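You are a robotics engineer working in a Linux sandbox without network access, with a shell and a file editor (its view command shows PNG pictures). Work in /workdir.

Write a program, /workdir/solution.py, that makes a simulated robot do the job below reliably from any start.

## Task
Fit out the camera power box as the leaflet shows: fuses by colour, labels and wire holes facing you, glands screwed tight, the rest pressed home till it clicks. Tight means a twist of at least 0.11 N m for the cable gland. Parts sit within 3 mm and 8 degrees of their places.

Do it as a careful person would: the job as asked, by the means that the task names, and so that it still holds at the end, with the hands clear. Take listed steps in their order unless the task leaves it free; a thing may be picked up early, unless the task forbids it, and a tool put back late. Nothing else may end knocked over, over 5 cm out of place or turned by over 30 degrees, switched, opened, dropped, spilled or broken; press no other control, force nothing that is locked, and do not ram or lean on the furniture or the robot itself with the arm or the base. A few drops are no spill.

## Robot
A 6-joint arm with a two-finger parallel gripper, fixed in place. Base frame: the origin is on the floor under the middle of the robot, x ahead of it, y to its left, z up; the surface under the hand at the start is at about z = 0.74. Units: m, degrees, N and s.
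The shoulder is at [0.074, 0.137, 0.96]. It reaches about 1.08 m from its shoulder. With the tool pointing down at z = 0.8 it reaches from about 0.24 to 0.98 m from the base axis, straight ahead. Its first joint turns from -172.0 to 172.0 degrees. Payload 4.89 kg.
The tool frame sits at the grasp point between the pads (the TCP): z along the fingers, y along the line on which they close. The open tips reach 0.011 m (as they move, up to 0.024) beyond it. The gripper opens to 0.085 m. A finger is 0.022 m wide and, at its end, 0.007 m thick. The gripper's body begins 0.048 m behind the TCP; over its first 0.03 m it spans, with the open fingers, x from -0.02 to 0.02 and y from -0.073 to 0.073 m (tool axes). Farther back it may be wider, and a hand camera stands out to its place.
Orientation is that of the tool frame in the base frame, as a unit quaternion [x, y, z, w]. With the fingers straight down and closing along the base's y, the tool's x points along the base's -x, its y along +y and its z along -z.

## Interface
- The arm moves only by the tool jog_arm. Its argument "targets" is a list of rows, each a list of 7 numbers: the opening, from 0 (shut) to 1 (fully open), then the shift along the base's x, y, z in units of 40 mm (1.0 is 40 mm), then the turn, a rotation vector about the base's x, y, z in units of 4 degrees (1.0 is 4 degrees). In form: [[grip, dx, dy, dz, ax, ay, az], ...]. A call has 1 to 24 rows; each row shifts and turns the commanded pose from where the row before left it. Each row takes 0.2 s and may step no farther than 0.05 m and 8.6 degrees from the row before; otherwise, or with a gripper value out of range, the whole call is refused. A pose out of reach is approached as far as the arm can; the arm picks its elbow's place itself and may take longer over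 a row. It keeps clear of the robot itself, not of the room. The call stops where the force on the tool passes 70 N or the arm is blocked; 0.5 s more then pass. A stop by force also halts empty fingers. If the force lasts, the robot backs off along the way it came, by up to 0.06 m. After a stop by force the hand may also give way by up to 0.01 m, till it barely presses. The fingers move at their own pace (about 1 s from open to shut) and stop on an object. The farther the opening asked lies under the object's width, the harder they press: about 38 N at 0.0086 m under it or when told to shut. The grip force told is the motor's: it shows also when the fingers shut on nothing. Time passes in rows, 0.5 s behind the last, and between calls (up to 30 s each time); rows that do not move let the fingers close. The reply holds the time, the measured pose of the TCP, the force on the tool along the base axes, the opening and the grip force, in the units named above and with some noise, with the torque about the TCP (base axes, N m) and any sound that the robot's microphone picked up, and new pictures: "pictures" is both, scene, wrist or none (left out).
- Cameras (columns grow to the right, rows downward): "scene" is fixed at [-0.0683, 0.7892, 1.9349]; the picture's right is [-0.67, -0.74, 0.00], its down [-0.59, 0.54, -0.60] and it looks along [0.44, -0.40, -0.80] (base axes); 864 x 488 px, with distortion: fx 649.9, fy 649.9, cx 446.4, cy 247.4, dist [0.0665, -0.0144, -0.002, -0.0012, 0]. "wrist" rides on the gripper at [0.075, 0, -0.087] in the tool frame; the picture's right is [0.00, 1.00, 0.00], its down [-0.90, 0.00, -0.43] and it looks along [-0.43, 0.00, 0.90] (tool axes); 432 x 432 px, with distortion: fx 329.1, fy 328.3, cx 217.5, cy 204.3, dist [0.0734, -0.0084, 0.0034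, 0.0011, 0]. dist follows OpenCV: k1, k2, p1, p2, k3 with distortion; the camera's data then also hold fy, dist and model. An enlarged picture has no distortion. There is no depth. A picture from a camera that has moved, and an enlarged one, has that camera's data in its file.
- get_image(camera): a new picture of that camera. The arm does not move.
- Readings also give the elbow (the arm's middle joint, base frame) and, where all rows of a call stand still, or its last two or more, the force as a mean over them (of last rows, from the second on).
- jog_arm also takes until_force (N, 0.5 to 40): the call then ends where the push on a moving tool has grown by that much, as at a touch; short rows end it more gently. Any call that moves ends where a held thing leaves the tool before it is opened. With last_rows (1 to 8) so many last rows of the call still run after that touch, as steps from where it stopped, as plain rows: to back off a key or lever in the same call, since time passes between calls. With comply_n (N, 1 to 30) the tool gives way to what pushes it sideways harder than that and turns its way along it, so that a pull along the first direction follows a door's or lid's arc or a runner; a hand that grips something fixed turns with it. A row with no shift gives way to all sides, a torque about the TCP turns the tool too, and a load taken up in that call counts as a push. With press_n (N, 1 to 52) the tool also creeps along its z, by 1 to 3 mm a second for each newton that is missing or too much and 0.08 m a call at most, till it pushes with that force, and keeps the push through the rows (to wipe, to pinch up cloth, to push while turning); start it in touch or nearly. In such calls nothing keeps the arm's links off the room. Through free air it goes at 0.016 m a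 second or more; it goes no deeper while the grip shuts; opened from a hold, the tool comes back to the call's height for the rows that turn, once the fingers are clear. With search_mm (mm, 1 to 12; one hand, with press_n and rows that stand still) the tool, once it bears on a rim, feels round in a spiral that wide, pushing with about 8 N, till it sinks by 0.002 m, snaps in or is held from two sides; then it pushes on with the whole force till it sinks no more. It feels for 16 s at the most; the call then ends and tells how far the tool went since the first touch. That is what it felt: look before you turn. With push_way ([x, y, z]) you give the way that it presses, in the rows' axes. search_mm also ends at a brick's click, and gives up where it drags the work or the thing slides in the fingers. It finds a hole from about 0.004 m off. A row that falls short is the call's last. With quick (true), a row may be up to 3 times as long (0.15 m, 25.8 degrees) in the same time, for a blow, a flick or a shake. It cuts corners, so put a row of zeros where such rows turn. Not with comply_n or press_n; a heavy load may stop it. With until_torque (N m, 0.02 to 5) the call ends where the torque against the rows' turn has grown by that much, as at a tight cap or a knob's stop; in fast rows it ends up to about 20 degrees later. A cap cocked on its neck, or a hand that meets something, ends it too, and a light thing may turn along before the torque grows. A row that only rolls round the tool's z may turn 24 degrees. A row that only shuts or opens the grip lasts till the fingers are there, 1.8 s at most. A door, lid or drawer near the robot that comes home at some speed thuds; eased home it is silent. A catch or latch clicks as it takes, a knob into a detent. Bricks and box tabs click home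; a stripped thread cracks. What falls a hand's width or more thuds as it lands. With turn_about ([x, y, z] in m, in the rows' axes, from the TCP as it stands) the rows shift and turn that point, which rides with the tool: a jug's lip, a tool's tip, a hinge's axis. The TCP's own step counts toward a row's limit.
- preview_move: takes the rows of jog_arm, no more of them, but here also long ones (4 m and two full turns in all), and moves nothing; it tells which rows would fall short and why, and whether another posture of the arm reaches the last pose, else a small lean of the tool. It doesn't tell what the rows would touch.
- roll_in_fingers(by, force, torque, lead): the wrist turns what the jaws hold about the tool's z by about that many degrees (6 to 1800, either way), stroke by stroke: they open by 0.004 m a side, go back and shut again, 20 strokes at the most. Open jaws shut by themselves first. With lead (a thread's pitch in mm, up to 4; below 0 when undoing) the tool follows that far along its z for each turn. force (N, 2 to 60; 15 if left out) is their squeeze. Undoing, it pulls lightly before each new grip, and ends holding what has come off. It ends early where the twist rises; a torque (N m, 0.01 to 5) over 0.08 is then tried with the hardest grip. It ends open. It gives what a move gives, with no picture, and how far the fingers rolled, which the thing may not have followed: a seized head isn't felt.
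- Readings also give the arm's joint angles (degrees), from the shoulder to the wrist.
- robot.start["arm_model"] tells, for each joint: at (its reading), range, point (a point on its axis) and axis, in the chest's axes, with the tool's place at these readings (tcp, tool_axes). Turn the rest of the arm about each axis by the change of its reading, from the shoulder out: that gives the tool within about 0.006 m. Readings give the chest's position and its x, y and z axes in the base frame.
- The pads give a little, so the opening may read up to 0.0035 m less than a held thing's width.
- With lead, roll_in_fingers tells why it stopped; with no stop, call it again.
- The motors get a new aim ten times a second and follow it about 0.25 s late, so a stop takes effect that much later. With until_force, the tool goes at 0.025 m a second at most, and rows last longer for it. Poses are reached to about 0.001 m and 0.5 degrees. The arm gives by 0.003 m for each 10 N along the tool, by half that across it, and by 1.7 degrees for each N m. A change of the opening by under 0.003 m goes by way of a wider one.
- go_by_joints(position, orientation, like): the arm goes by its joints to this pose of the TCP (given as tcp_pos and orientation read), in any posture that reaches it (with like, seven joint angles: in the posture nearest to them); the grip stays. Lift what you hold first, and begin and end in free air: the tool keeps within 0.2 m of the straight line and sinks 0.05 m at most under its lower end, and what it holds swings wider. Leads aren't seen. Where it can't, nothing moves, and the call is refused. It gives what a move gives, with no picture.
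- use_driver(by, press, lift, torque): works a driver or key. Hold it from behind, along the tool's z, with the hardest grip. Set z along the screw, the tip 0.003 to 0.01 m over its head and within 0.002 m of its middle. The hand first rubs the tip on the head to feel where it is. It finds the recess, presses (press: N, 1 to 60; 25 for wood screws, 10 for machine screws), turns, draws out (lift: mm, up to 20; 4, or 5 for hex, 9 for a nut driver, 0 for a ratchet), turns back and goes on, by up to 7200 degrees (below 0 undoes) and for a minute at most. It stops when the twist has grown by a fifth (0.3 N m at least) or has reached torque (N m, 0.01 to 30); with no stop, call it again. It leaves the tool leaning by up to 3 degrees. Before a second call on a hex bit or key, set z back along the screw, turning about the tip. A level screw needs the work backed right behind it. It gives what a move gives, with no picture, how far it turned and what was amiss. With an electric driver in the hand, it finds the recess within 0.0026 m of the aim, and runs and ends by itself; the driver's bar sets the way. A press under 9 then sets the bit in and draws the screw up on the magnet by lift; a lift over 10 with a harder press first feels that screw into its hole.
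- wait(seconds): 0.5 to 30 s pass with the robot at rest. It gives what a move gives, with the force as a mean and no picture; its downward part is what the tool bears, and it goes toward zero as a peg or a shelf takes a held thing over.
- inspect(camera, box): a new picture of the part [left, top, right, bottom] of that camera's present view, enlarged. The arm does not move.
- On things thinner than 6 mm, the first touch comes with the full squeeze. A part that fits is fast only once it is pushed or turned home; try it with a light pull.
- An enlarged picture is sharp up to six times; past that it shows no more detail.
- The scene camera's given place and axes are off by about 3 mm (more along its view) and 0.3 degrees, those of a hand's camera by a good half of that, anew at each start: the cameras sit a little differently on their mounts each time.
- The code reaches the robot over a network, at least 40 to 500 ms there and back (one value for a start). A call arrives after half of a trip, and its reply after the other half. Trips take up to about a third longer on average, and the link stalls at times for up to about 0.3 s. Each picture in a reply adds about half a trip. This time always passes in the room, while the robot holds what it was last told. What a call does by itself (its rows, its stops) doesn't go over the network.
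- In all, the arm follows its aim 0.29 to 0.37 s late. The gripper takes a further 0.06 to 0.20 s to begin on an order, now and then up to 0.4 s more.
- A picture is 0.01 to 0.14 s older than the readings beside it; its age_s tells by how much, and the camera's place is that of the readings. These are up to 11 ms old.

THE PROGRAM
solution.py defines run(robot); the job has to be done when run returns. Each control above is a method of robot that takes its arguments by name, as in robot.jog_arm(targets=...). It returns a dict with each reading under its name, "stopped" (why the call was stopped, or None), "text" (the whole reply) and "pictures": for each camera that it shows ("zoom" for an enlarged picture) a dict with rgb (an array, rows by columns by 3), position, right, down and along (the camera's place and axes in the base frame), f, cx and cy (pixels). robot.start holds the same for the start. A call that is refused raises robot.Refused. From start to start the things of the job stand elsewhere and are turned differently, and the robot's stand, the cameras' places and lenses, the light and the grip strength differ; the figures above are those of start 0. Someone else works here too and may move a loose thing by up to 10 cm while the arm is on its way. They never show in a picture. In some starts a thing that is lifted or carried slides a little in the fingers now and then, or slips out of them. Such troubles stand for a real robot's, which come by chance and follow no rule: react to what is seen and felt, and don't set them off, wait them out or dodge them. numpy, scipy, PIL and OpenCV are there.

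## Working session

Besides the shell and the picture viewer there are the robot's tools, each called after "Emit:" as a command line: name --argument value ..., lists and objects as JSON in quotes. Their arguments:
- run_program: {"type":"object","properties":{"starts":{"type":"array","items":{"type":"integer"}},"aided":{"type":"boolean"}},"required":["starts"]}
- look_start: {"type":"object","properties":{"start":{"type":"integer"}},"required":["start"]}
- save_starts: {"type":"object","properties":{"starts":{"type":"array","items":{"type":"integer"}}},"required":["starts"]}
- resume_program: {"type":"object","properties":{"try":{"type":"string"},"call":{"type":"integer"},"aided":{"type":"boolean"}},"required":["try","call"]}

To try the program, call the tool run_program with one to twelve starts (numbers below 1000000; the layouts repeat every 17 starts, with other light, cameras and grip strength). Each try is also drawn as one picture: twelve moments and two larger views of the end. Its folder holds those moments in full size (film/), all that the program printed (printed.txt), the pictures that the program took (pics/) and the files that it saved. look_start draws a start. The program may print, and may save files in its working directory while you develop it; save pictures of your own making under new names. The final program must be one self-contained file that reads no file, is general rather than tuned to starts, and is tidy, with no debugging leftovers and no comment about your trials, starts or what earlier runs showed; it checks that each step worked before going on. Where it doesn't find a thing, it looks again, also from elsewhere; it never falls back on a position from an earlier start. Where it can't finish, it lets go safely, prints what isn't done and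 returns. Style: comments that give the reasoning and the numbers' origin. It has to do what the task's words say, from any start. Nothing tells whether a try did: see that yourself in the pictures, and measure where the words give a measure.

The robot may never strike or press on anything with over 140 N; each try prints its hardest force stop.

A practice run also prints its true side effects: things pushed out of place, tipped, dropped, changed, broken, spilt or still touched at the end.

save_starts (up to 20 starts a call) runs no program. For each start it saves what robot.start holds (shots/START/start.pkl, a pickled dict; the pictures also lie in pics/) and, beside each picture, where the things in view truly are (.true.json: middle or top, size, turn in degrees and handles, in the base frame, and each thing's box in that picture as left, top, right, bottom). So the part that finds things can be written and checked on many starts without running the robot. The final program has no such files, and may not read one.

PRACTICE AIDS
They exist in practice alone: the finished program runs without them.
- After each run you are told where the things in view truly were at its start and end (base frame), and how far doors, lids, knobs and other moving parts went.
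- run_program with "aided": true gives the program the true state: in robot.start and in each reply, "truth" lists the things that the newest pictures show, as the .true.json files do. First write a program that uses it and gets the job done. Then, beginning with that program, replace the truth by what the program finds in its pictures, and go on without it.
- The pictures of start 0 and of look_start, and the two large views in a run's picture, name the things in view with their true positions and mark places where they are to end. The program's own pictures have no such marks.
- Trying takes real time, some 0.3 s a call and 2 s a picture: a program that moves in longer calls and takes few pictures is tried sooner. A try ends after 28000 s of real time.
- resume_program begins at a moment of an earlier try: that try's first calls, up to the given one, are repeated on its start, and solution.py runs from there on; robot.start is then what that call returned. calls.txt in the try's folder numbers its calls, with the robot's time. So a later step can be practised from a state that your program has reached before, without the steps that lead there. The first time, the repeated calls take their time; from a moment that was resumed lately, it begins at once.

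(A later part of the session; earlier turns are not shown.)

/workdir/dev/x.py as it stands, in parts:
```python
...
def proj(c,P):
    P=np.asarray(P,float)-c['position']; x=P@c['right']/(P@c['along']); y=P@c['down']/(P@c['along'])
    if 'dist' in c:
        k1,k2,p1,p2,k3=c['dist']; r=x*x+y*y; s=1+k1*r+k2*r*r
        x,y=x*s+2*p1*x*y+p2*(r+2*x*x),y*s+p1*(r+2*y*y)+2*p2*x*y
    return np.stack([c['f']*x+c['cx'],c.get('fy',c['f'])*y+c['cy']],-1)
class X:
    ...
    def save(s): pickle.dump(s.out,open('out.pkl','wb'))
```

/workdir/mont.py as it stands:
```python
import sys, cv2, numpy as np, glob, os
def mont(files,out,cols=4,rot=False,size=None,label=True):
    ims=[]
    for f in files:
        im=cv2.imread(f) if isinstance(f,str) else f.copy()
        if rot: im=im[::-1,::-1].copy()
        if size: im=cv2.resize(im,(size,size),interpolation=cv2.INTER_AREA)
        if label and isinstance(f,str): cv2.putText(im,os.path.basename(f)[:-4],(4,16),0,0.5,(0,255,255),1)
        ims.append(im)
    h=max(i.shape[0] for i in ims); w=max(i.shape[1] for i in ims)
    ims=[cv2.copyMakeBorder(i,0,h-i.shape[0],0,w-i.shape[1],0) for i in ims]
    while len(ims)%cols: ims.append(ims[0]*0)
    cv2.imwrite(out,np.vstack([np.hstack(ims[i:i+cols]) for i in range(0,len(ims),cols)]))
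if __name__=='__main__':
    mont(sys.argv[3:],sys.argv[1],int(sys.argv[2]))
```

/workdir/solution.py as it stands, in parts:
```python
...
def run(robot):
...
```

View /workdir/v/a.png

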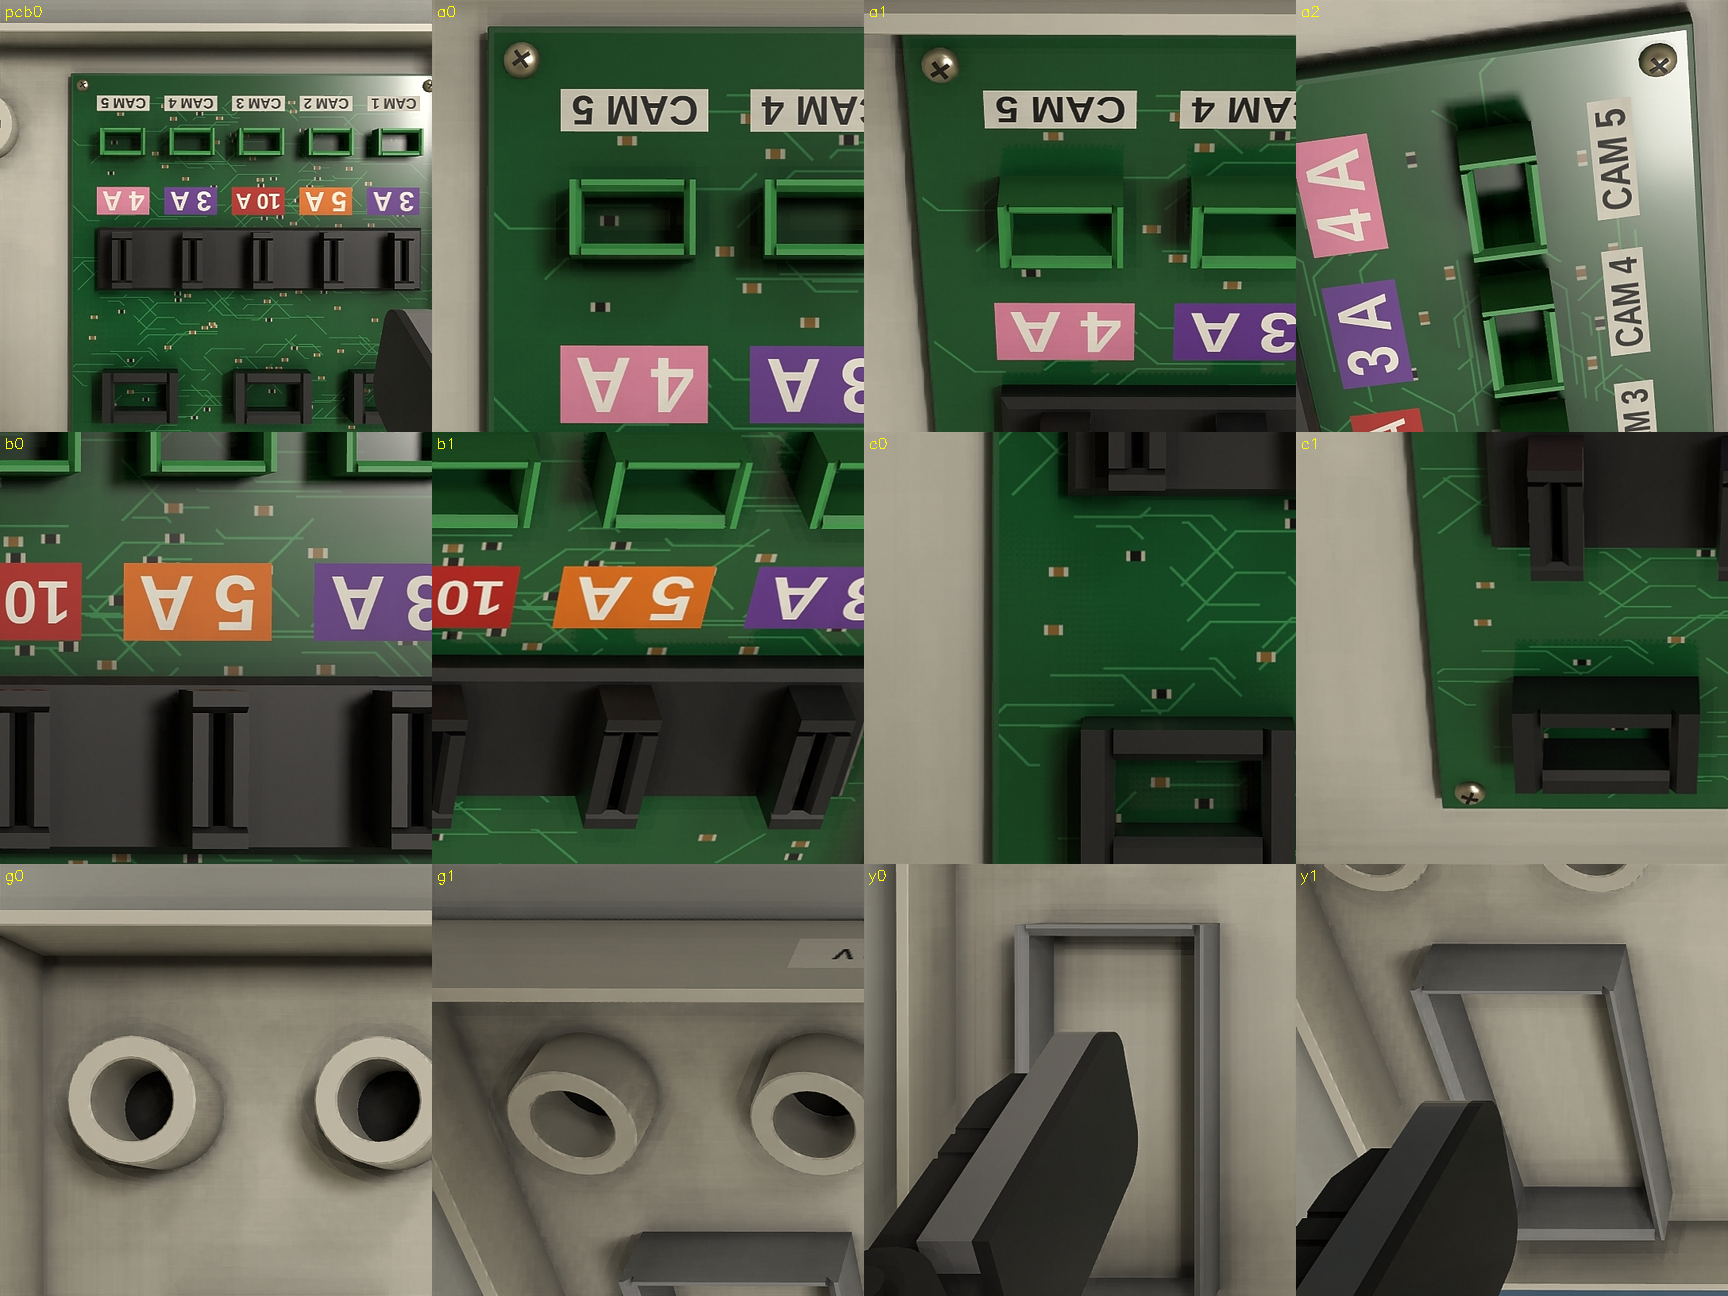

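View /workdir/v/b.png

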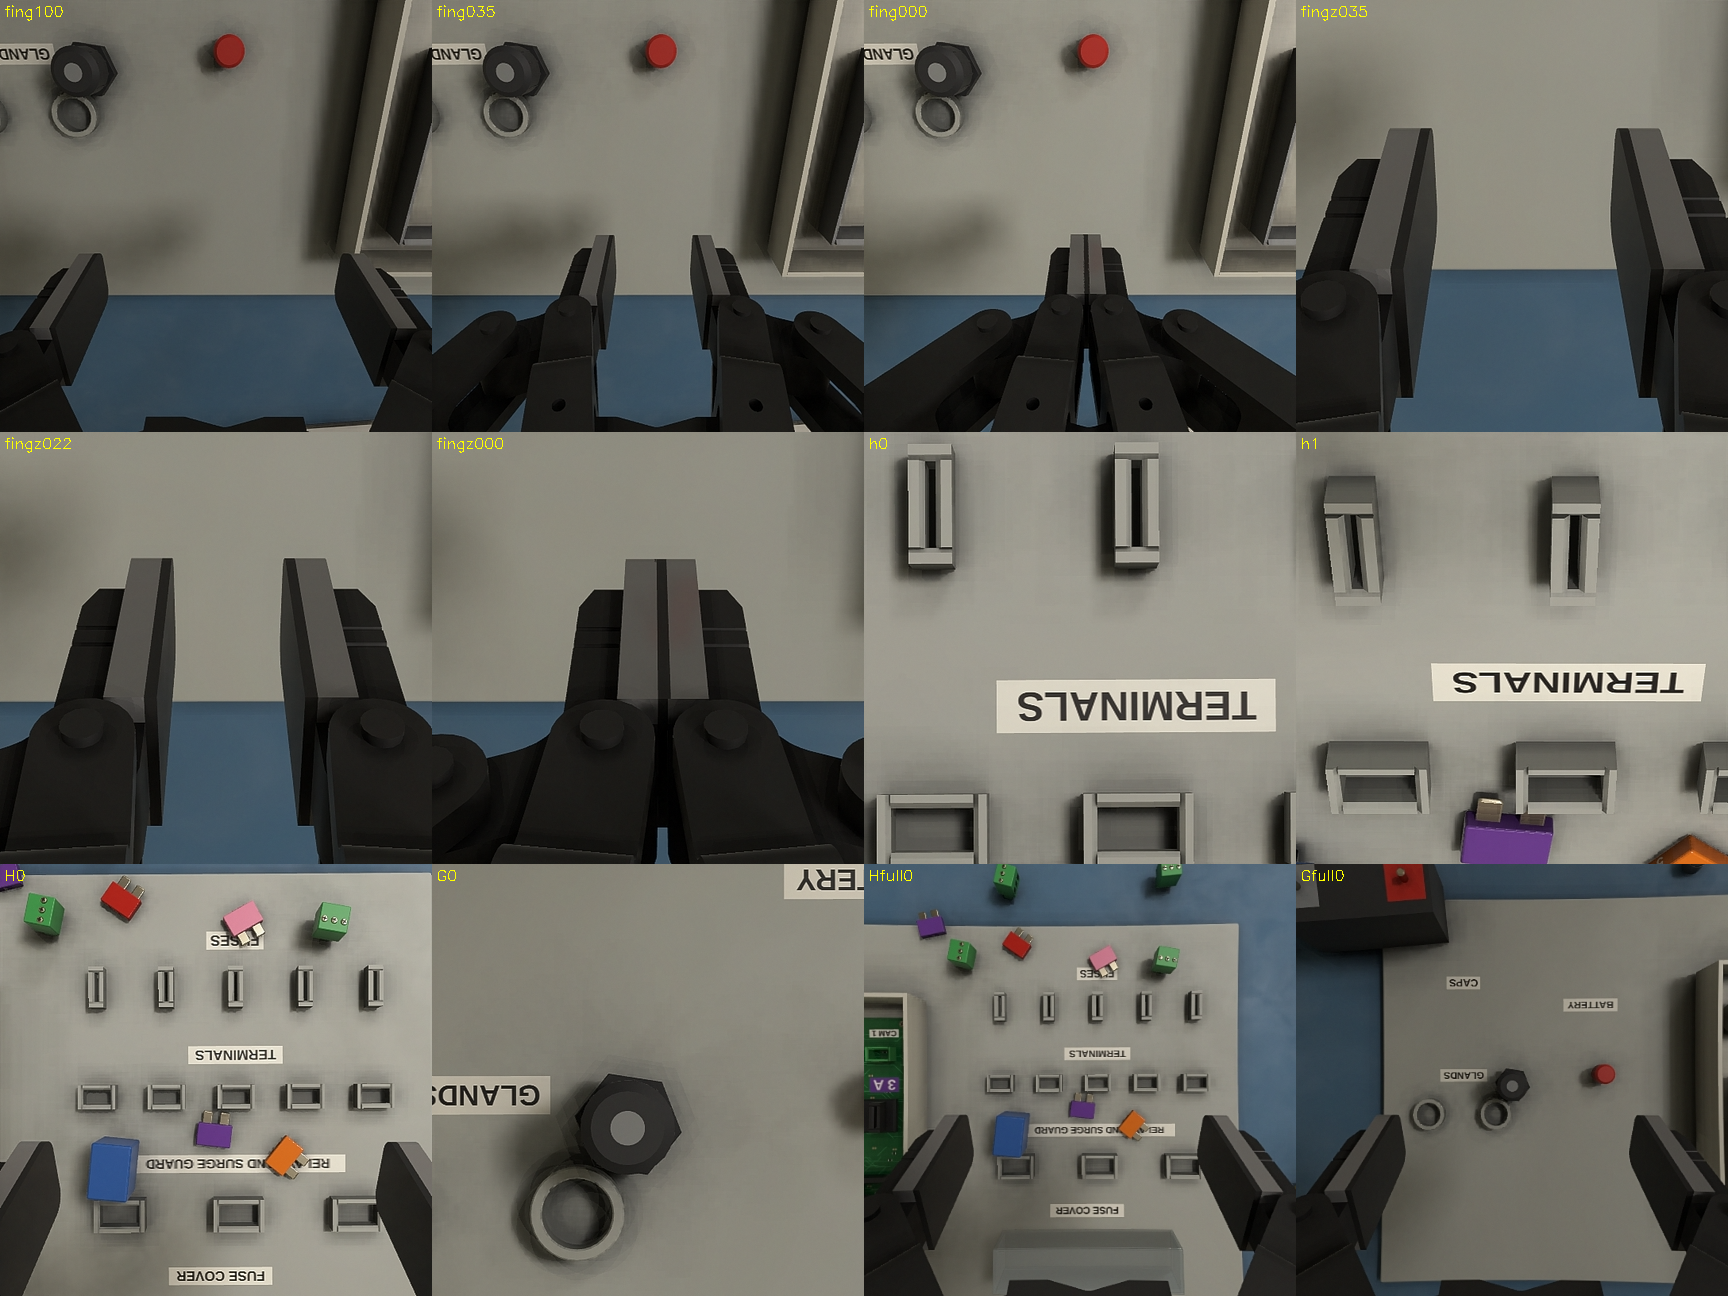

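View /workdir/v/c.png

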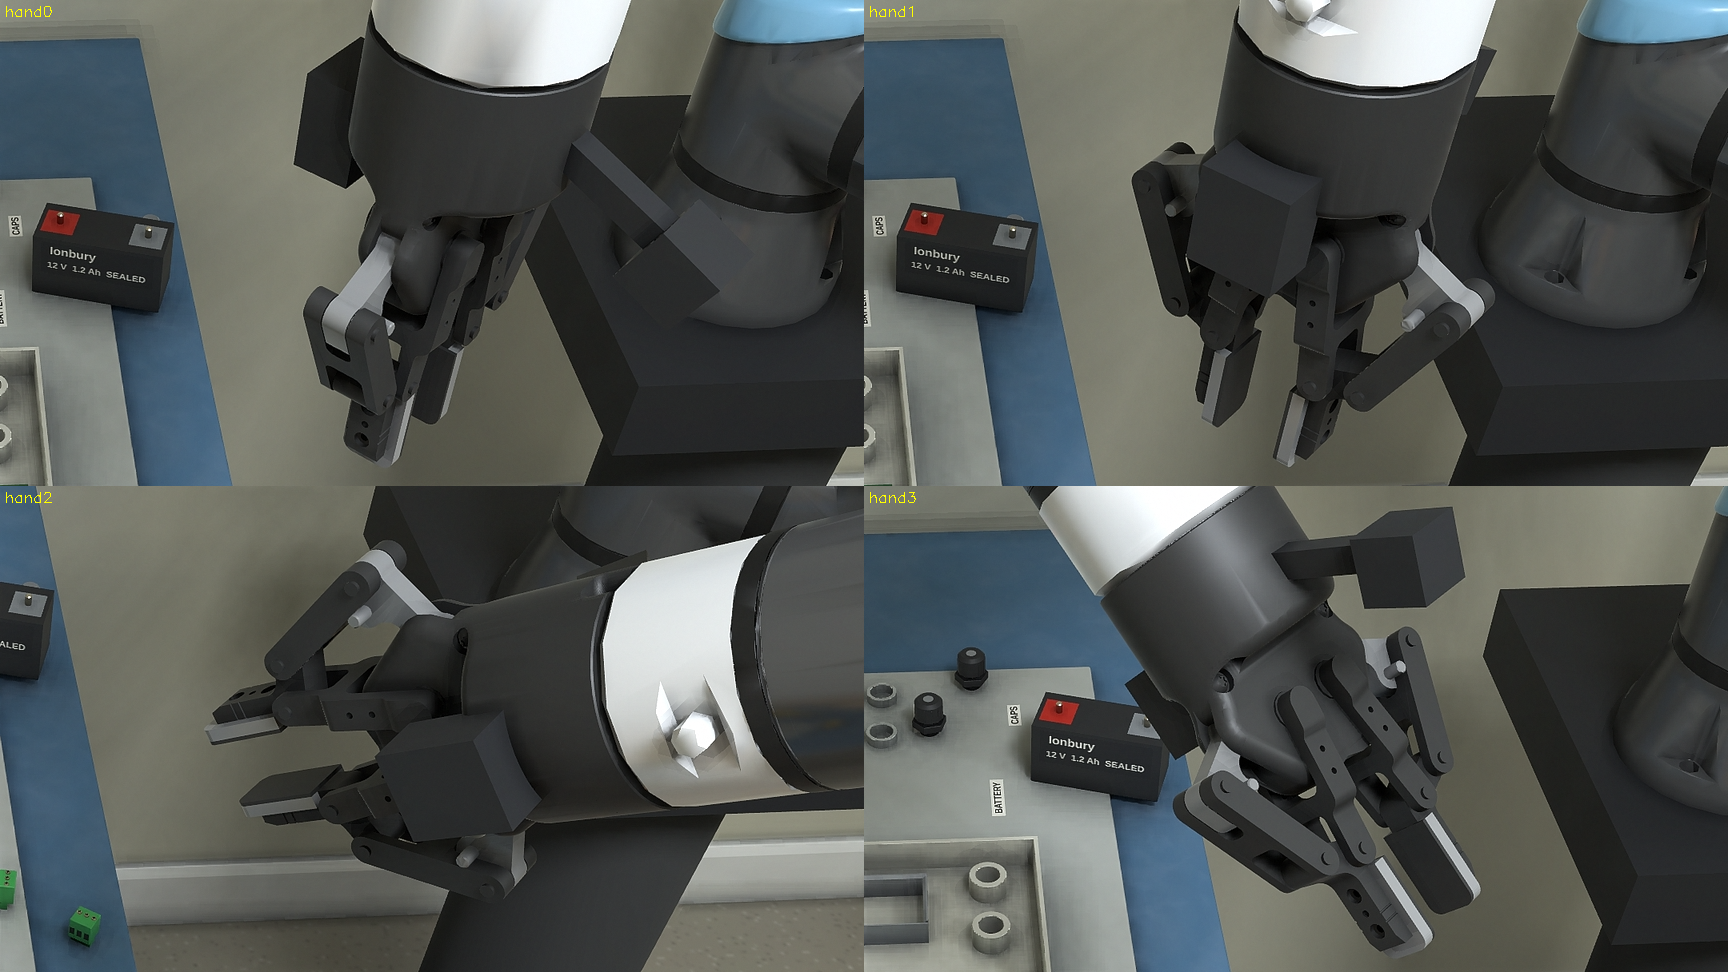

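```bash
cd /workdir; cat > dev/ba.py <<'EOF'
import numpy as np, cv2, pickle, sys, itertools
from scipy.optimize import least_squares
from scipy.spatial.transform import Rotation as Rot
from x import proj
def axes(c):
    R=np.stack([c['right'],c['down'],c['along']],1); u,_,v=np.linalg.svd(R); return u@v
def fix(c,x):
    R=axes(c); R2=R@Rot.from_rotvec(x[3:6]).as_matrix()
    d=dict(c,position=c['position']+R@x[:3],right=R2[:,0],down=R2[:,1],along=R2[:,2])
    if len(x)>7: d['f']=c['f']*(1+x[7])
    return d
def rect(c,x0,x1,y0,y1,z,res):
    X,Y=np.meshgrid(np.arange(x0,x1,res),np.arange(y0,y1,res),indexing='ij')
    uv=proj(c,np.stack([X,Y,X*0+z],-1)).astype(np.float32)
    return cv2.remap(c['rgb'],uv[...,0],uv[...,1],cv2.INTER_LINEAR),uv
def ray(c,uv):
    uv=np.asarray(uv,float)
    return (uv[...,:1]-c['cx'])/c['f']*c['right']+(uv[...,1:]-c['cy'])/c['f']*c['down']+c['along']
def hit(c,uv,z):
    d=ray(c,uv); return c['position']+d*((z-c['position'][2])/d[...,2:])
def tri(obs):
    A=np.zeros((3,3));b=np.zeros(3)
    for c,uv in obs:
        d=ray(c,uv); d/=np.linalg.norm(d); M=np.eye(3)-np.outer(d,d); A+=M; b+=M@c['position']
    P=np.linalg.solve(A,b); return P,[round(float(np.linalg.norm(proj(c,P)-uv)),1) for c,uv in obs]
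if __name__=='__main__':
  for s,o in ((0,(0,0)),(1,(.05,0)),(5,(.05,-.05)),(10,(-.05,0))):
    D=pickle.load(open(f'../runs/004_start{s}/out.pkl','rb'))
    names=[n for n in D if n.startswith('pcb') or n[0] in 'ab']
    sift=cv2.SIFT_create(); F={}
    for n in names:
        im,uv=rect(D[n],.50+o[0],.68+o[0],.13+o[1],.30+o[1],.757,.0002)
        k,d=sift.detectAndCompute(cv2.cvtColor(im,cv2.COLOR_RGB2GRAY),None)
        p=np.array([q.pt for q in k])-0.25; P=np.c_[.5+o[0]+p[:,1]*.0002,.13+o[1]+p[:,0]*.0002,p[:,0]*0+.757]
        xx=P[:,0]-o[0]
        F[n]=(P,proj(D[n],P),d)
    M=[]
    for a,b in itertools.combinations(names,2):
        m=[m for m,n in cv2.BFMatcher().knnMatch(F[a][2],F[b][2],2) if m.distance<.8*n.distance and np.linalg.norm(F[a][0][m.queryIdx]-F[b][0][m.trainIdx])<.009]
        if len(m)<15: continue
        i=np.array([q.queryIdx for q in m]); j=np.array([q.trainIdx for q in m])
        H,ok=cv2.estimateAffinePartial2D(F[a][0][i,:2]*1e3,F[b][0][j,:2]*1e3,ransacReprojThreshold=.2); ok=ok.ravel()>0
        if ok.sum()>10: M.append((a,b,F[a][1][i[ok]],F[b][1][j[ok]]))
    def res(x):
        C={n:fix(D[n],x) for n in names}
        return np.concatenate([(hit(C[a],u,x[6])-hit(C[b],v,x[6]))[:,:2].ravel() for a,b,u,v in M])*1e3
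    for n in (8,7):
        r=least_squares(res,np.r_[np.zeros(6),.757,0][:n],loss='soft_l1',f_scale=.1,x_scale=1e-3)
        print(s,len(M),np.round(r.x[:3]*1e3,2),np.round(np.degrees(r.x[3:6]),3),np.round(r.x[6:],5),'rms',np.sqrt(np.mean(r.fun**2)).round(3))
    np.save(f'cal{s}.npy',r.x)
    c=fix(D['fingz000'],r.x); rd=c['reading']; R=Rot.from_quat(rd['orientation']).as_matrix()
    print('   mount true',np.round(R.T@(c['position']-rd['tcp_pos'])*1e3,1),np.round(R.T@c['along'],4),'given',np.round(R.T@(D['fingz000']['position']-rd['tcp_pos'])*1e3,1))
    if s==0:
        C={n:fix(D[n],r.x) for n in names}
        print([(b,np.round((hit(C[a],u,r.x[6])-hit(C[b],v,r.x[6]))[:,:2].mean(0)*1e3,2).tolist()) for a,b,u,v in M if a=='pcb0'])
EOF
cd dev; python3 ba.py
```

```text
0 118 [-1.05  1.01 -4.33] [-0.058 -0.074  0.096] [ 0.75748 -0.0013 ] rms 0.17
0 118 [-1.04  1.   -4.35] [-0.06  -0.075  0.101] [0.75748] rms 0.17
   mount true [ 77.1  -0.9 -91.9] [-4.309e-01  4.000e-04  9.024e-01] given [ 76.2   0.2 -87.5]
[('a0', [-0.11, -0.11]), ('b0', [-0.1, -0.11]), ('pcb1', [-0.06, 0.13]), ('a1', [-0.22, 0.01]), ('b1', [-0.26, -0.01]), ('pcb2', [-0.13, 0.15]), ('a2', [-0.08, 0.01]), ('b2', [-0.09, 0.09]), ('pcb3', [0.01, -0.01]), ('pcb4', [-0.21, -0.03]), ('pcb5', [-0.14, 0.17]), ('pcb6', [-0.11, -0.08]), ('a6', [-0.31, 0.02]), ('b6', [-0.24, 0.02]), ('pcb7', [-0.18, 0.19]), ('pcb8', [0.16, 0.15])]
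1 116 [1.68 1.59 2.11] [-0.047 -0.134  0.164] [7.5721e-01 4.4000e-04] rms 0.173
1 116 [1.68 1.59 2.11] [-0.047 -0.134  0.164] [0.75721] rms 0.173
   mount true [ 71.7   1.1 -86. ] [-0.4312 -0.0011  0.9023] given [ 74.   -0.6 -87.3]
5 116 [-0.45 -1.22 -1.95] [0.017 0.009 0.139] [0.75756 0.0045 ] rms 0.151
5 116 [-0.44 -1.17 -1.82] [0.027 0.006 0.137] [0.75758] rms 0.152
   mount true [ 75.8   0.3 -88.7] [-0.428  -0.0021  0.9038] given [ 74.    0.7 -87.5]
10 113 [0.4  1.16 5.01] [-0.052 -0.122  0.522] [0.75742 0.00646] rms 0.191
10 113 [0.39 1.24 5.05] [-0.038 -0.121  0.511] [0.75744] rms 0.192
   mount true [ 72.4   0.8 -83.4] [-0.4307 -0.0037  0.9025] given [ 75.7   0.4 -87.4]
```

```bash
cd /workdir/dev; cat > m1.py <<'EOF'
from ba import *
np.set_printoptions(precision=1,suppress=True,linewidth=200)
D=pickle.load(open('../runs/004_start0/out.pkl','rb')); D.update(pickle.load(open('../runs/003_start0/out.pkl','rb'))); x=np.load('cal0.npy'); C={n:fix(c,x) for n,c in D.items()}
def T(n,**k):
    P,e=tri([(C[a],b) for a,b in k.items()]); print(n,P*1e3,e); return P
def H(n,v,z,*uv):
    P=hit(C[v],np.array(uv),z)*1e3; print(n,P[:,:2].round(1).tolist()); return P
EOF
python3 - <<'EOF'
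from m1 import *
T('tb sock',a0=(137,180),a1=(134,207));T('',a0=(264,180),a1=(259,208));T('',a0=(137,254),a1=(136,267));T('',a0=(264,254),a1=(259,268))
H('pink','a0',.7574,(128.5,346),(276,346),(128.5,423),(276,423)); H('cam5','a0',.7574,(128.5,89),(276,131.5)); H('pcb','a0',.7574,(59,27)); H('orange','b0',.7574,(124,131),(271.5,208.5)); H('pcb2','c1',.7574,(146,376))
T('fs',b0=(193,259),b1=(176,285));T('',b0=(248,259),b1=(229,285));T('',b0=(193,416),b1=(151,396));T('',b0=(248,416),b1=(202,396))
P=T('rs',c0=(217,298),c1=(217,281)); H('rs','c1',P[2],(404,283),(219,361),(398,362)); H('rs2','pcb0',P[2],(103,372),(176,372),(237,372),(311,372),(103,423),(353,372))
P=T('boss',g0=(132,236),g1=(140,259)); T('boss',g0=(378,236),g1=(382,259)); H('boss','g0',P[2],(68,236),(90,236),(174,236),(196,236))
P=T('tray',y0=(151,61),y1=(116,127));T('tray',y0=(339,61),y1=(317,127)); H('tray','y1',P[2],(368,375))
P=T('holder',h0=(252,11),h1=(256,69));T('holder',h0=(295,132),h1=(299,173)); H('holders','H0',P[2],(96,123),(165,123),(235,123),(304,122),(374,122),(96,233),(374,231),(77,221),(116,246),(94,335),(145,368),(213,335),(264,367),(331,335))
P=T('tholder',h0=(222,362),h1=(220,338));T('tholder',h0=(329,362),h1=(320,338))
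H('ring','G0',.756,(144,347),(97,347),(191,347),(108,347),(180,347))
from x import *
im=np.zeros((800,1700,3),np.uint8)
for n,(a,b) in dict(Gfull0=(0,500),full0=(500,1130),Hfull0=(1130,1700)).items():
    im[:,a:b]=rect(C[n],.38,.78,-.23,.62,.748,.0005)[0][:800,a:b]
for y in np.arange(-.2,.62,.05): u=int(round((y+.23)/.0005)); im[::4,u]=255; cv2.putText(im,'%.2f'%y,(u,12),0,.4,(255,255,0))
for y in np.arange(.4,.78,.05): u=int(round((y-.38)/.0005)); im[u,::4]=255; cv2.putText(im,'%.2f'%y,(0,u),0,.4,(255,255,0))
cv2.imwrite('../v/a.png',im[:,:,::-1])
EOF
```

```text
tb sock [540.7 171.1 765.4] [0.2, 0.2]
 [540.8 188.6 765.6] [0.8, 0.8]
 [551.  171.  765.4] [0.3, 0.3]
 [551.  188.6 765.6] [0.7, 0.7]
pink [[563.4, 169.3], [563.4, 190.4], [574.5, 169.3], [574.4, 190.4]]
cam5 [[526.7, 169.3], [532.8, 190.4]]
pcb [[517.8, 159.4]]
orange [[563.5, 250.7], [574.6, 271.7]]
pcb2 [[669.6, 158.5]]
fs [581.4 257.3 769. ] [0.4, 0.4]
 [581.4 264.8 769. ] [0.7, 0.7]
 [602.8 257.2 769.6] [0.9, 0.8]
 [602.8 264.6 769.6] [0.9, 0.8]
rs [636.5 171.9 765. ] [0.3, 0.2]
rs [[636.9, 201.4], [656.2, 171.7], [656.4, 201.0]]
rs2 [[636.0, 172.2], [636.0, 200.7], [636.0, 224.6], [635.9, 253.5], [656.0, 172.2], [635.9, 269.9]]
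boss [539.6  74.2 769.6] [0.1, 0.1]
boss [539.6 124.4 769.5] [0.4, 0.4]
boss [[539.6, 61.1], [539.6, 65.6], [539.6, 82.8], [539.6, 87.3]]
tray [581.9  73.6 772.4] [0.4, 0.5]
tray [581.8 123.5 772.4] [0.2, 0.2]
tray [[685.3, 123.4]]
holder [497.8 445.8 755.5] [0.4, 0.5]
holder [520.3 453.7 755.6] [0.3, 0.3]
holders [[508.6, 373.2], [508.9, 411.0], [509.2, 449.3], [509.0, 487.1], [509.3, 525.3], [568.9, 372.7], [568.9, 525.0], [562.3, 362.4], [576.1, 383.7], [624.8, 371.2], [643.1, 399.1], [625.2, 436.5], [643.0, 464.3], [625.7, 501.1]]
tholder [562.7 439.7 756. ] [0.7, 0.6]
tholder [562.9 459.7 755.9] [0.1, 0.1]
ring [[613.6, -109.7], [613.6, -121.7], [613.7, -97.8], [613.6, -118.9], [613.6, -100.6]]
```

View /workdir/v/a.png

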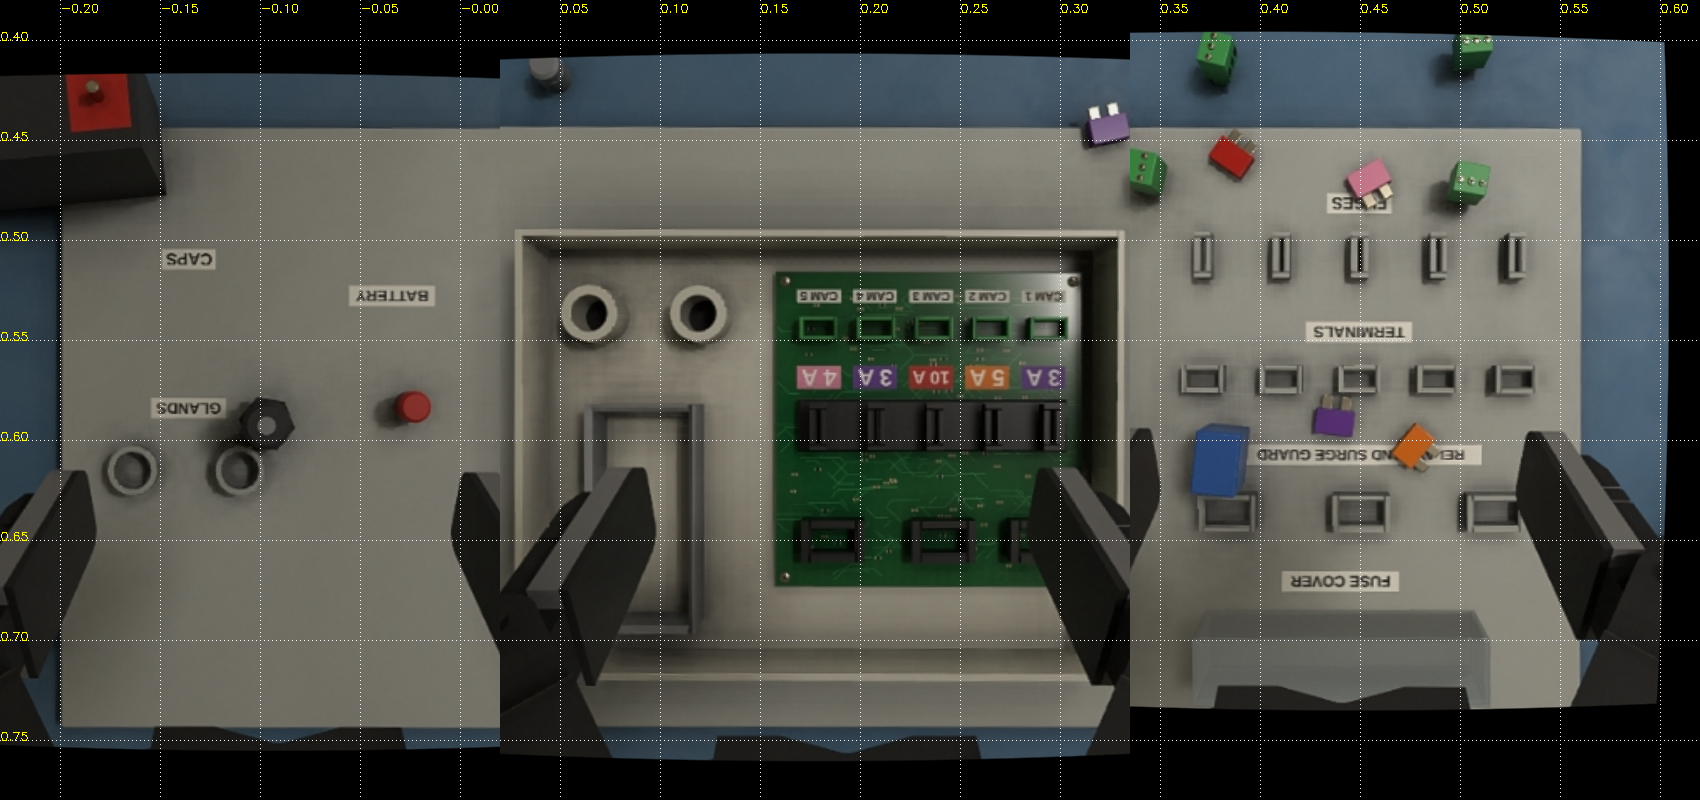

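```bash
cd /workdir; mkdir -p src
cat > src/10_geometry.py <<'EOF'
"""Fits out the camera power box in the leaflet's order.

The hand camera is first calibrated on the labels of the circuit board, which
also gives the box's place. Each part is then found by its colour, measured by
fitting a small solid model to close pictures, gripped, measured again in the
fingers and pressed or screwed home. A part that lies badly is set down in a
better pose first. Lengths are metres, or millimetres where MM follows; a pose
is a 4 x 4 matrix in the base frame.
"""
import itertools

import cv2
import numpy as np
from scipy.optimize import least_squares
from scipy.spatial import ConvexHull
from scipy.spatial.transform import Rotation

MM = 0.001
X, Y, Z = np.eye(3)


class Setback(Exception):
    """A step did not work; the caller looks again and retries."""


# ---------------------------------------------------------------- geometry

def unit(v):
    return v / np.maximum(np.linalg.norm(v, axis=-1, keepdims=True), 1e-12)


def dot(a, b):
    return np.einsum('...i,...i->...', a, b)


def cross(a, b):
    return a[..., [1, 2, 0]] * b[..., [2, 0, 1]] - a[..., [2, 0, 1]] * b[..., [1, 2, 0]]


def turn(axis, degrees):
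    return cv2.Rodrigues(np.asarray(axis, float) * np.radians(degrees))[0]


def turn_between(a, b):
    """The rotation vector (degrees, base axes) that takes pose a's axes to b's."""
    return np.degrees(Rotation.from_matrix(b[:3, :3] @ a[:3, :3].T).as_rotvec())


def angle(a, b):
    return np.degrees(np.arccos(np.clip(dot(unit(a), unit(b)), -1, 1)))


def pose(place=(0, 0, 0), axes=np.eye(3)):
    place, axes = np.asarray(place, float), np.asarray(axes)
    result = np.zeros(np.broadcast_shapes(place.shape[:-1], axes.shape[:-2]) + (4, 4))
    result[..., :3, :3], result[..., :3, 3], result[..., 3, 3] = axes, place, 1
    return result


def shifted(frame, by):
    return pose(frame[..., :3, 3] + by, frame[..., :3, :3])


def turned_about(point, rotation):
    return pose(point - rotation @ point, rotation)


def inverse(frame):
    return np.linalg.inv(frame)


def apply(frame, points):
    return np.asarray(points) @ frame[:3, :3].T + frame[:3, 3]


def grid(*steps):
    """All combinations of the given values, one a row."""
    return np.stack(np.meshgrid(*steps, indexing='ij'), -1).reshape(-1, len(steps))


def around(reach, step):
    count = int(round(reach / step))
    return np.arange(-count, count + 1) * step


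def cuboids(*spans):
    """Cuboids from (x0, x1, y0, y1, z0, z1) in mm. Rows: middle, three axes, half sizes."""
    ends = np.array(spans, float).reshape(-1, 3, 2) * MM
    result = np.zeros((len(ends), 5, 3))
    result[:, 0], result[:, 1:4] = ends.mean(2), np.eye(3)
    result[:, 4] = abs(ends[..., 1] - ends[..., 0]) / 2
    return result


def span(x, y, length, width, z0, z1):
    return x - length / 2, x + length / 2, y - width / 2, y + width / 2, z0, z1


def placed(frames, boxes):
    """The cuboids at one pose, or at each of many."""
    result = np.empty(frames.shape[:-2] + boxes.shape)
    result[..., :4, :] = boxes[:, :4] @ np.swapaxes(frames[..., None, :3, :3], -1, -2)
    result[..., 0, :] += frames[..., None, :3, 3]
    result[..., 4, :] = boxes[:, 4]
    return result


def extent(boxes):
    """Half sizes along the base's axes."""
    return (abs(boxes[..., 1:4, :]) * boxes[..., 4, :, None]).sum(-2)


def clearance(groups, obstacles, enough=6 * MM):
    """Each group of cuboids' least gap to the obstacles, by the separating axis test."""
    result = np.full(len(groups), enough)
    if not len(groups) or not len(obstacles):
        return result
    boxes = groups.reshape(-1, 5, 3)
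    reach, size = extent(boxes) + enough, extent(obstacles)
    near = np.ones((len(boxes), len(obstacles)), bool)
    for k in range(3):
        near &= abs(boxes[:, 0, k, None] - obstacles[:, 0, k]) < reach[:, k, None] + size[:, k]
    i, j = np.nonzero(near)

    def gap(a, b, axes):
        along = np.swapaxes(axes, 1, 2)
        room = (abs((a[:, :1] - b[:, :1]) @ along) - a[:, 4:] @ abs(a[:, 1:4] @ along)
                - b[:, 4:] @ abs(b[:, 1:4] @ along))[:, 0]
        return np.where(dot(axes, axes) > 0.5, room, -1).max(1)

    a, b = boxes[i], obstacles[j]
    by_faces = gap(a, b, np.concatenate([a[:, 1:4], b[:, 1:4]], 1))
    close = by_faces < enough
    a, b = a[close], b[close]
    by_edges = gap(a, b, unit(cross(a[:, 1:4, None], b[:, None, 1:4]).reshape(-1, 9, 3)))
    np.minimum.at(result, i[close] // groups.shape[1], np.maximum(by_faces[close], by_edges))
    return result


def behind(points, eye, boxes):
    """Which points the cuboids hide from the eye."""
    if not len(boxes) or not len(points):
        return np.zeros(len(points), bool)
    axes = np.swapaxes(boxes[:, 1:4], 1, 2)
    start = (points - boxes[:, :1]) @ axes
    way = (eye - points) @ axes + 1e-12
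    one, other = (-boxes[:, 4:] - start) / way, (boxes[:, 4:] - start) / way
    enter, leave = np.minimum(one, other).max(2), np.maximum(one, other).min(2)
    return ((enter < leave) & (leave > 0.004) & (enter < 1)).any(0)


EOF
cat > src/20_shapes.py <<'EOF'
# ------------------------------------------------------------------ shapes

class Shape:
    """Convex solids and painted patches (given in mm), kept as sample points.

    An edge sample holds its place, its direction, the normals of its two faces,
    the radius that rounds it and whether it shows only as an outline. A face
    sample holds its place, its normal and its paint.
    """

    def __init__(self, step):
        self.step = step * MM
        self.edges, self.faces = np.zeros((0, 14)), np.zeros((0, 6))
        self.paints = np.zeros(0, str)
        self.solids, self.corners, self.boxes = [], np.zeros((0, 3)), cuboids()

    def block(self, limits, paint, rounding=0.0):
        x0, x1, y0, y1, z0, z1 = np.array(limits) + rounding * np.array([1, -1] * 3)
        outline = [(x0, y0), (x1, y0), (x1, y1), (x0, y1)]
        return self._solid([[(x, y, z) for x, y in outline] for z in (z0, z1)], paint, rounding)

    def lathe(self, profile, paint, at=(0, 0), sides=24):
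        """A solid of revolution from (radius, height) pairs, bottom first."""
        return self._solid([circle(*at, z, r, sides) for r, z in profile], paint, 0.0)

    def patch(self, outline, normal, paint):
        outline = np.array(outline, float) * MM
        if cross(outline[1] - outline[0], outline[2] - outline[1]) @ normal < 0:
            outline = outline[::-1]
        places = self.faces[:, :3]
        self._keep_faces((abs((places - outline[0]) @ normal) > 0.2 * MM)
                         | (self._inset(places, outline, normal) < -0.4 * MM))
        self._face(outline, normal, paint, 0.0)
        for a, b in zip(outline, np.roll(outline, -1, 0)):
            self._edge(a, b, normal, normal, 0.0, False)
        return self

    def _solid(self, rings, paint, rounding):
        rings, rounding = np.array(rings, float) * MM, rounding * MM
        after = np.roll(rings, -1, 1)
        sides = unit(cross(after[:-1] - rings[:-1], rings[1:] - rings[:-1]))
        for level, k in np.ndindex(rings.shape[:2]):
            top = level == len(sides)
            self._edge(rings[level, k], after[level, k], sides[level - 1, k] if level else -Z,
                       Z if top else sides[level, k], rounding, False)
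            if not top:
                self._edge(rings[level, k], rings[level + 1, k], sides[level, k - 1],
                           sides[level, k], rounding, rings.shape[1] > 6)
                self._face(np.array([rings[level, k], after[level, k], after[level + 1, k],
                                     rings[level + 1, k]]), sides[level, k], paint, rounding)
        self._face(rings[-1], Z, paint, rounding)
        self._face(rings[0][::-1], -Z, paint, rounding)
        points = rings.reshape(-1, 3)
        self.solids.append(np.unique(ConvexHull(points).equations.round(7), axis=0)
                           - [0, 0, 0, rounding])
        points = points + np.sign(points - points.mean(0)) * rounding
        self.corners = np.vstack([self.corners, points])
        self.boxes = np.vstack([self.boxes, cuboids(np.c_[points.min(0), points.max(0)] / MM)])
        self.middle = (self.corners.min(0) + self.corners.max(0)) / 2
        self.radius = np.linalg.norm(self.corners - self.middle, axis=1).max()
        return self

    def _edge(self, a, b, normal, other, rounding, smooth):
        count = max(1, round(np.linalg.norm(b - a) / self.step))
        rest = [*unit(b - a), *normal, *other, rounding, smooth]
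        self.edges = np.vstack([self.edges] + [[*(a + (b - a) * (k + 0.5) / count), *rest]
                                               for k in range(count)])

    def _face(self, outline, normal, paint, rounding):
        middle, along = outline.mean(0), unit(outline[1] - outline[0])
        steps = around(np.linalg.norm(outline - middle, axis=1).max(), 1.2 * self.step)
        places = middle + grid(steps, steps) @ np.array([along, cross(normal, along)])
        places = places[self._inset(places, outline, normal) > 0.4 * MM] + rounding * normal
        self.faces = np.vstack([self.faces, np.c_[places, np.tile(normal, (len(places), 1))]])
        self.paints = np.r_[self.paints, np.full(len(places), paint)]

    def _keep_faces(self, keep):
        self.faces, self.paints = self.faces[keep], self.paints[keep]

    @staticmethod
    def _inset(places, outline, normal):
        inward = unit(cross(normal, np.roll(outline, -1, 0) - outline))
        return (places @ inward.T - dot(outline, inward)).min(1, initial=1.0)

    def _hidden(self, points, eye):
        """Which points the shape itself hides; a ray may graze a solid by 1.5 mm."""
        hidden, way = np.zeros(len(points), bool), unit(eye - points)
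        for planes in self.solids:
            rate = way @ planes[:, :3].T + 1e-12
            meet = -(points @ planes[:, :3].T + planes[:, 3] + 0.1 * MM) / rate
            enter = np.where(rate < 0, meet, 0).max(1)
            hidden |= np.where(rate > 0, meet, 1).min(1) - enter > 1.5 * MM
        return hidden

    def seen_edges(self, eye):
        """Edge points seen from the eye, their sideways normals, and which are outline."""
        e = self.edges
        sight = unit(eye - e[:, :3])
        one, other = dot(sight, e[:, 6:9]), dot(sight, e[:, 9:12])
        outline = one * other <= 0
        # A crease beside a face seen nearly edge on merges with the outline.
        seen = outline | ((np.minimum(one, other) > 0.12) & (e[:, 13] == 0))
        e, sight, outline = e[seen], sight[seen], outline[seen]
        bisector, sideways = unit(e[:, 6:9] + e[:, 9:12]), unit(cross(e[:, 3:6], sight))
        sideways[dot(sideways, bisector) < 0] *= -1
        points = e[:, :3] + e[:, 12:13] * np.where(outline[:, None], sideways, bisector)
        seen = ~self._hidden(points, eye)
        clear = outline | (dot(e[:, 6:9], e[:, 9:12]) > 0.999)
        return points[seen], sideways[seen], clear[seen]

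    def seen_faces(self, eye):
        """Face points seen from the eye, their paints, and how squarely each is seen."""
        facing = dot(unit(eye - self.faces[:, :3]), self.faces[:, 3:])
        seen = np.flatnonzero(facing > 0.15)
        seen = seen[~self._hidden(self.faces[seen, :3], eye)]
        return self.faces[seen, :3], self.paints[seen], facing[seen]


def circle(x, y, z, radius, sides=24):
    a = np.arange(sides) * 2 * np.pi / sides
    return np.c_[x + radius * np.cos(a), y + radius * np.sin(a), np.full(sides, z)]


def level_patch(x, y, length, width, z):
    x0, x1, y0, y1 = span(x, y, length, width, z, z)[:4]
    return [(x0, y0, z), (x1, y0, z), (x1, y1, z), (x0, y1, z)]


def front_patch(x, y, width, z0, z1):
    return [(x, y - width / 2, z0), (x, y + width / 2, z0),
            (x, y + width / 2, z1), (x, y - width / 2, z1)]


# The parts' sizes are triangulated from close pictures. Each part's frame is the
# one that it has in the box: origin under its middle, z up, its front facing -x.

def fuse_shape(colour):
    shape = Shape(1.0).block(span(0, 0, 19.1, 5.1, 6.5, 19.0), colour, 0.5)
    for x in (-4.65, 4.65):
        shape.block(span(x, 0, 5.2, 1.0, 0, 6.5), 'other')
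    return shape


def terminal_shape():
    shape = Shape(1.0).block(span(0, 0, 14, 15.2, 7, 22), 'green', 0.5)
    shape.block(span(0, 0, 6, 13, 0, 7), 'green')
    for y in (-5, 0, 5):
        shape.patch(front_patch(-7, y, 3.4, 10.5, 15.5), -X, 'other')   # wire holes
        shape.patch(circle(1.5, y, 22, 1.7, 8), Z, 'other')             # screws
    return shape


def module_shape(colour, width, height, label):
    shape = Shape(1.5).block(span(0, 0, 20, width, 7, height), colour, 1.0)
    shape.block(span(0, 0, 11, 20, 0, 7), 'black')
    return shape.patch(front_patch(-10, 0, *label), -X, 'other')


def gland_shape():
    shape = Shape(1.5).lathe([(11, 13), (11, 27.5), (8, 31)], 'black')
    shape.lathe([(13.7, 8), (13.7, 13)], 'black', sides=6)
    shape.lathe([(8, 0), (8, 8)], 'black')
    return shape.patch(circle(0, 0, 31, 4, 16), Z, 'other')


def battery_shape():
    shape = Shape(3.0).block(span(0, 0, 97, 43, 0, 52), 'black')
    for x, paint in ((POST, 'red'), (-POST, 'other')):
        shape.patch(level_patch(x, 0, 26, 28, 52), Z, paint)
        shape.lathe([(2.5, 52), (2.5, 60)], 'any', (x, 0), 8)
    return shape


def cap_shape(colour):
    return Shape(1.2).lathe([(7.5, 0), (7.5, 13.5), (6, 15)], colour)


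def cover_shape():
    return Shape(3.0).block(span(0, 0, 30, 133, 0, 28), 'clear')


# The box's frame: origin under its middle on the mat, x to its back, y to the
# left. Its sizes (mm) are triangulated like those of the parts.
POST = 32.0                                   # battery posts, from its middle
BOARD_TOP = 9.3
COLUMNS = (0, 27, 54, 81, 108)                # y of the five channels
LABEL_X, FUSE_X, TERMINAL_X, MODULE_X = -35.0, -12.0, -58.0, 42.0
SURGE_Y, RELAY_YS = 6.5, (59.0, 104.0)
BOSS_X, BOSS_YS, BOSS_TOP = -64.2, (-105.8, -55.8), 21.5
TRAY = (29.8, -81.2)
BOARD = span(-10, 54, 152, 150, 3, BOARD_TOP)
MAT = span(-10, 0, 300, 760, -8, 0)
FUSE_HOLDERS = [(-95.0, 194.0 + 38 * k) for k in range(5)]


def board_marks():
    """The labels of the circuit board: flat and sharp, so good to calibrate on."""
    shape = Shape(2.0)
    for y in COLUMNS:
        shape.patch(level_patch(LABEL_X, y, 11, 21, BOARD_TOP), Z, 'other')
        shape.patch(level_patch(-74.0, y, 6, 21, BOARD_TOP), Z, 'other')
    return shape


EOF
cd dev; python3 - <<'EOF'
from m1 import *
# coordinates from the 180-degree-turned montages
def U(x,y): return (431-x%432,431-y%432)
def TT(n,v,*pts): return T(n,**{'%s_%d'%(v,x//432):U(x,y) for x,y in pts})
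P=T('wall',g0=(200,47),g1=(200,125))
for z in (.774,.778,.782): H('wall','g0',z,(200,47),(200,61)); H('wall','g1',z,(200,125),(200,138))
H('floor','g0',.751,(44,93))
for z in (.761,.763): H('strip','b0',z,(100,246),(100,253),(100,422)); H('strip','b1',z,(100,237),(100,250),(100,364)); H('strip end','c0',z,(205,62));H('strip end','c1',z,(196,115))
H('wallside','y0',.778,(33,200),(44,200))
TT('bat post','bat',(84,1038),(543,993),(1008,1100),(1455,961)); TT('bat post','bat',(297,1037),(751,1014),(1101,953),(1583,1079))
P=TT('bat corner','bat',(36,1116),(477,1044),(1062,1175),(1375,976)); TT('bat corner','bat',(351,1125),(793,1076),(1179,942),(1549,1158)); TT('bat corner','bat',(54,985),(515,978),(915,1150),(1483,936))
H('red','bat_0',P[2],U(59,1010),U(132,1010),U(121,1091),U(50,1090))
P=TT('gl dot','gland',(219,588),(675,574),(1061,521),(1545,592)); H('dot','gland_1',P[2],U(654,574),U(696,574),U(632,574),U(718,574)); 
TT('gl hex','gland',(680,689),(1123,670)); TT('gl hex',"gland",(680,716),(1120,696)); H('dome','gland_1',P[2]-.004,U(618,590),U(733,590))
D=pickle.load(open('../runs/004_start1/out.pkl','rb'))
def HT(n,*pts):
    obs=[]
    for x,y in pts:
        c=D['hand%d'%(x//864+2*(y//486))]; rd=c['reading']; R=Rot.from_quat(rd['orientation']).as_matrix()
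        obs.append((dict(c,position=R.T@(c['position']-rd['tcp_pos']),**{k:R.T@c[k] for k in('right','down','along')}),(x%864,y%486)))
    P,e=tri(obs); print(n,P*1e3,e)
HT('cam',(665,265),(1408,557)); HT('rear',(1255,215),(450,778)); HT('rearc',(1281,208),(474,737)); HT('rearc',(1188,256),(294,165),(410,840)); HT('knuckle',(1470,300),(385,560))
EOF
```

```text
wall [504.3  95.2 778.4] [18.6, 19.6]
wall [[502.4, 89.9], [505.2, 89.9]]
wall [[506.2, 96.9], [508.9, 96.2]]
wall [[503.5, 91.5], [506.3, 91.5]]
wall [[504.1, 98.7], [506.7, 98.0]]
wall [[504.7, 93.0], [507.4, 93.0]]
wall [[501.9, 100.5], [504.5, 99.8]]
floor [[505.9, 46.7]]
strip [[579.8, 246.5], [580.8, 246.5], [604.6, 246.5]]
strip [[579.4, 247.7], [581.8, 248.0], [604.5, 251.2]]
strip end [[604.2, 170.0]]
strip end [[604.1, 169.7]]
strip [[579.8, 246.0], [580.8, 246.0], [604.4, 246.1]]
strip [[577.7, 247.1], [580.1, 247.5], [602.6, 250.6]]
strip end [[604.0, 170.1]]
strip end [[602.1, 169.9]]
wallside [[617.9, 45.1], [617.9, 48.0]]
bat post [ 459.4 -164.3  807.2] [2.1, 1.0, 0.1, 1.1]
bat post [ 465.5 -229.6  806.8] [2.7, 0.5, 2.8, 1.3]
bat corner [ 436.5 -150.4  799.8] [0.5, 1.1, 0.9, 0.7]
bat corner [ 444.8 -247.8  800.8] [3.9, 2.3, 0.7, 1.8]
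bat corner [ 479.4 -146.5  799.6] [0.8, 0.9, 1.0, 0.3]
red [[471.4, -150.1], [473.5, -174.6], [447.6, -176.7], [445.4, -153.1]]
gl dot [591.5 -96.5 779.2] [0.2, 1.4, 1.1, 0.7]
dot [[589.9, -92.7], [592.2, -100.4], [588.8, -88.6], [593.4, -104.4]]
gl hex [588.8 -97.  751.5] [13.2, 17.7]
gl hex [590.4 -97.  744.3] [10.6, 14.1]
dome [[588.7, -85.9], [594.8, -107.2]]
cam [  76.5   -0.8 -100.4] [12.0, 10.9]
rear [ -43.1   -2.5 -101.1] [8.5, 9.0]
rearc [-20.   -4.1 -94. ] [1.5, 1.4]
rearc [-62.7   1.1 -87.7] [45.8, 33.7, 23.5]
knuckle [212.4  -3.9  86.4] [0.6, 0.5]
```

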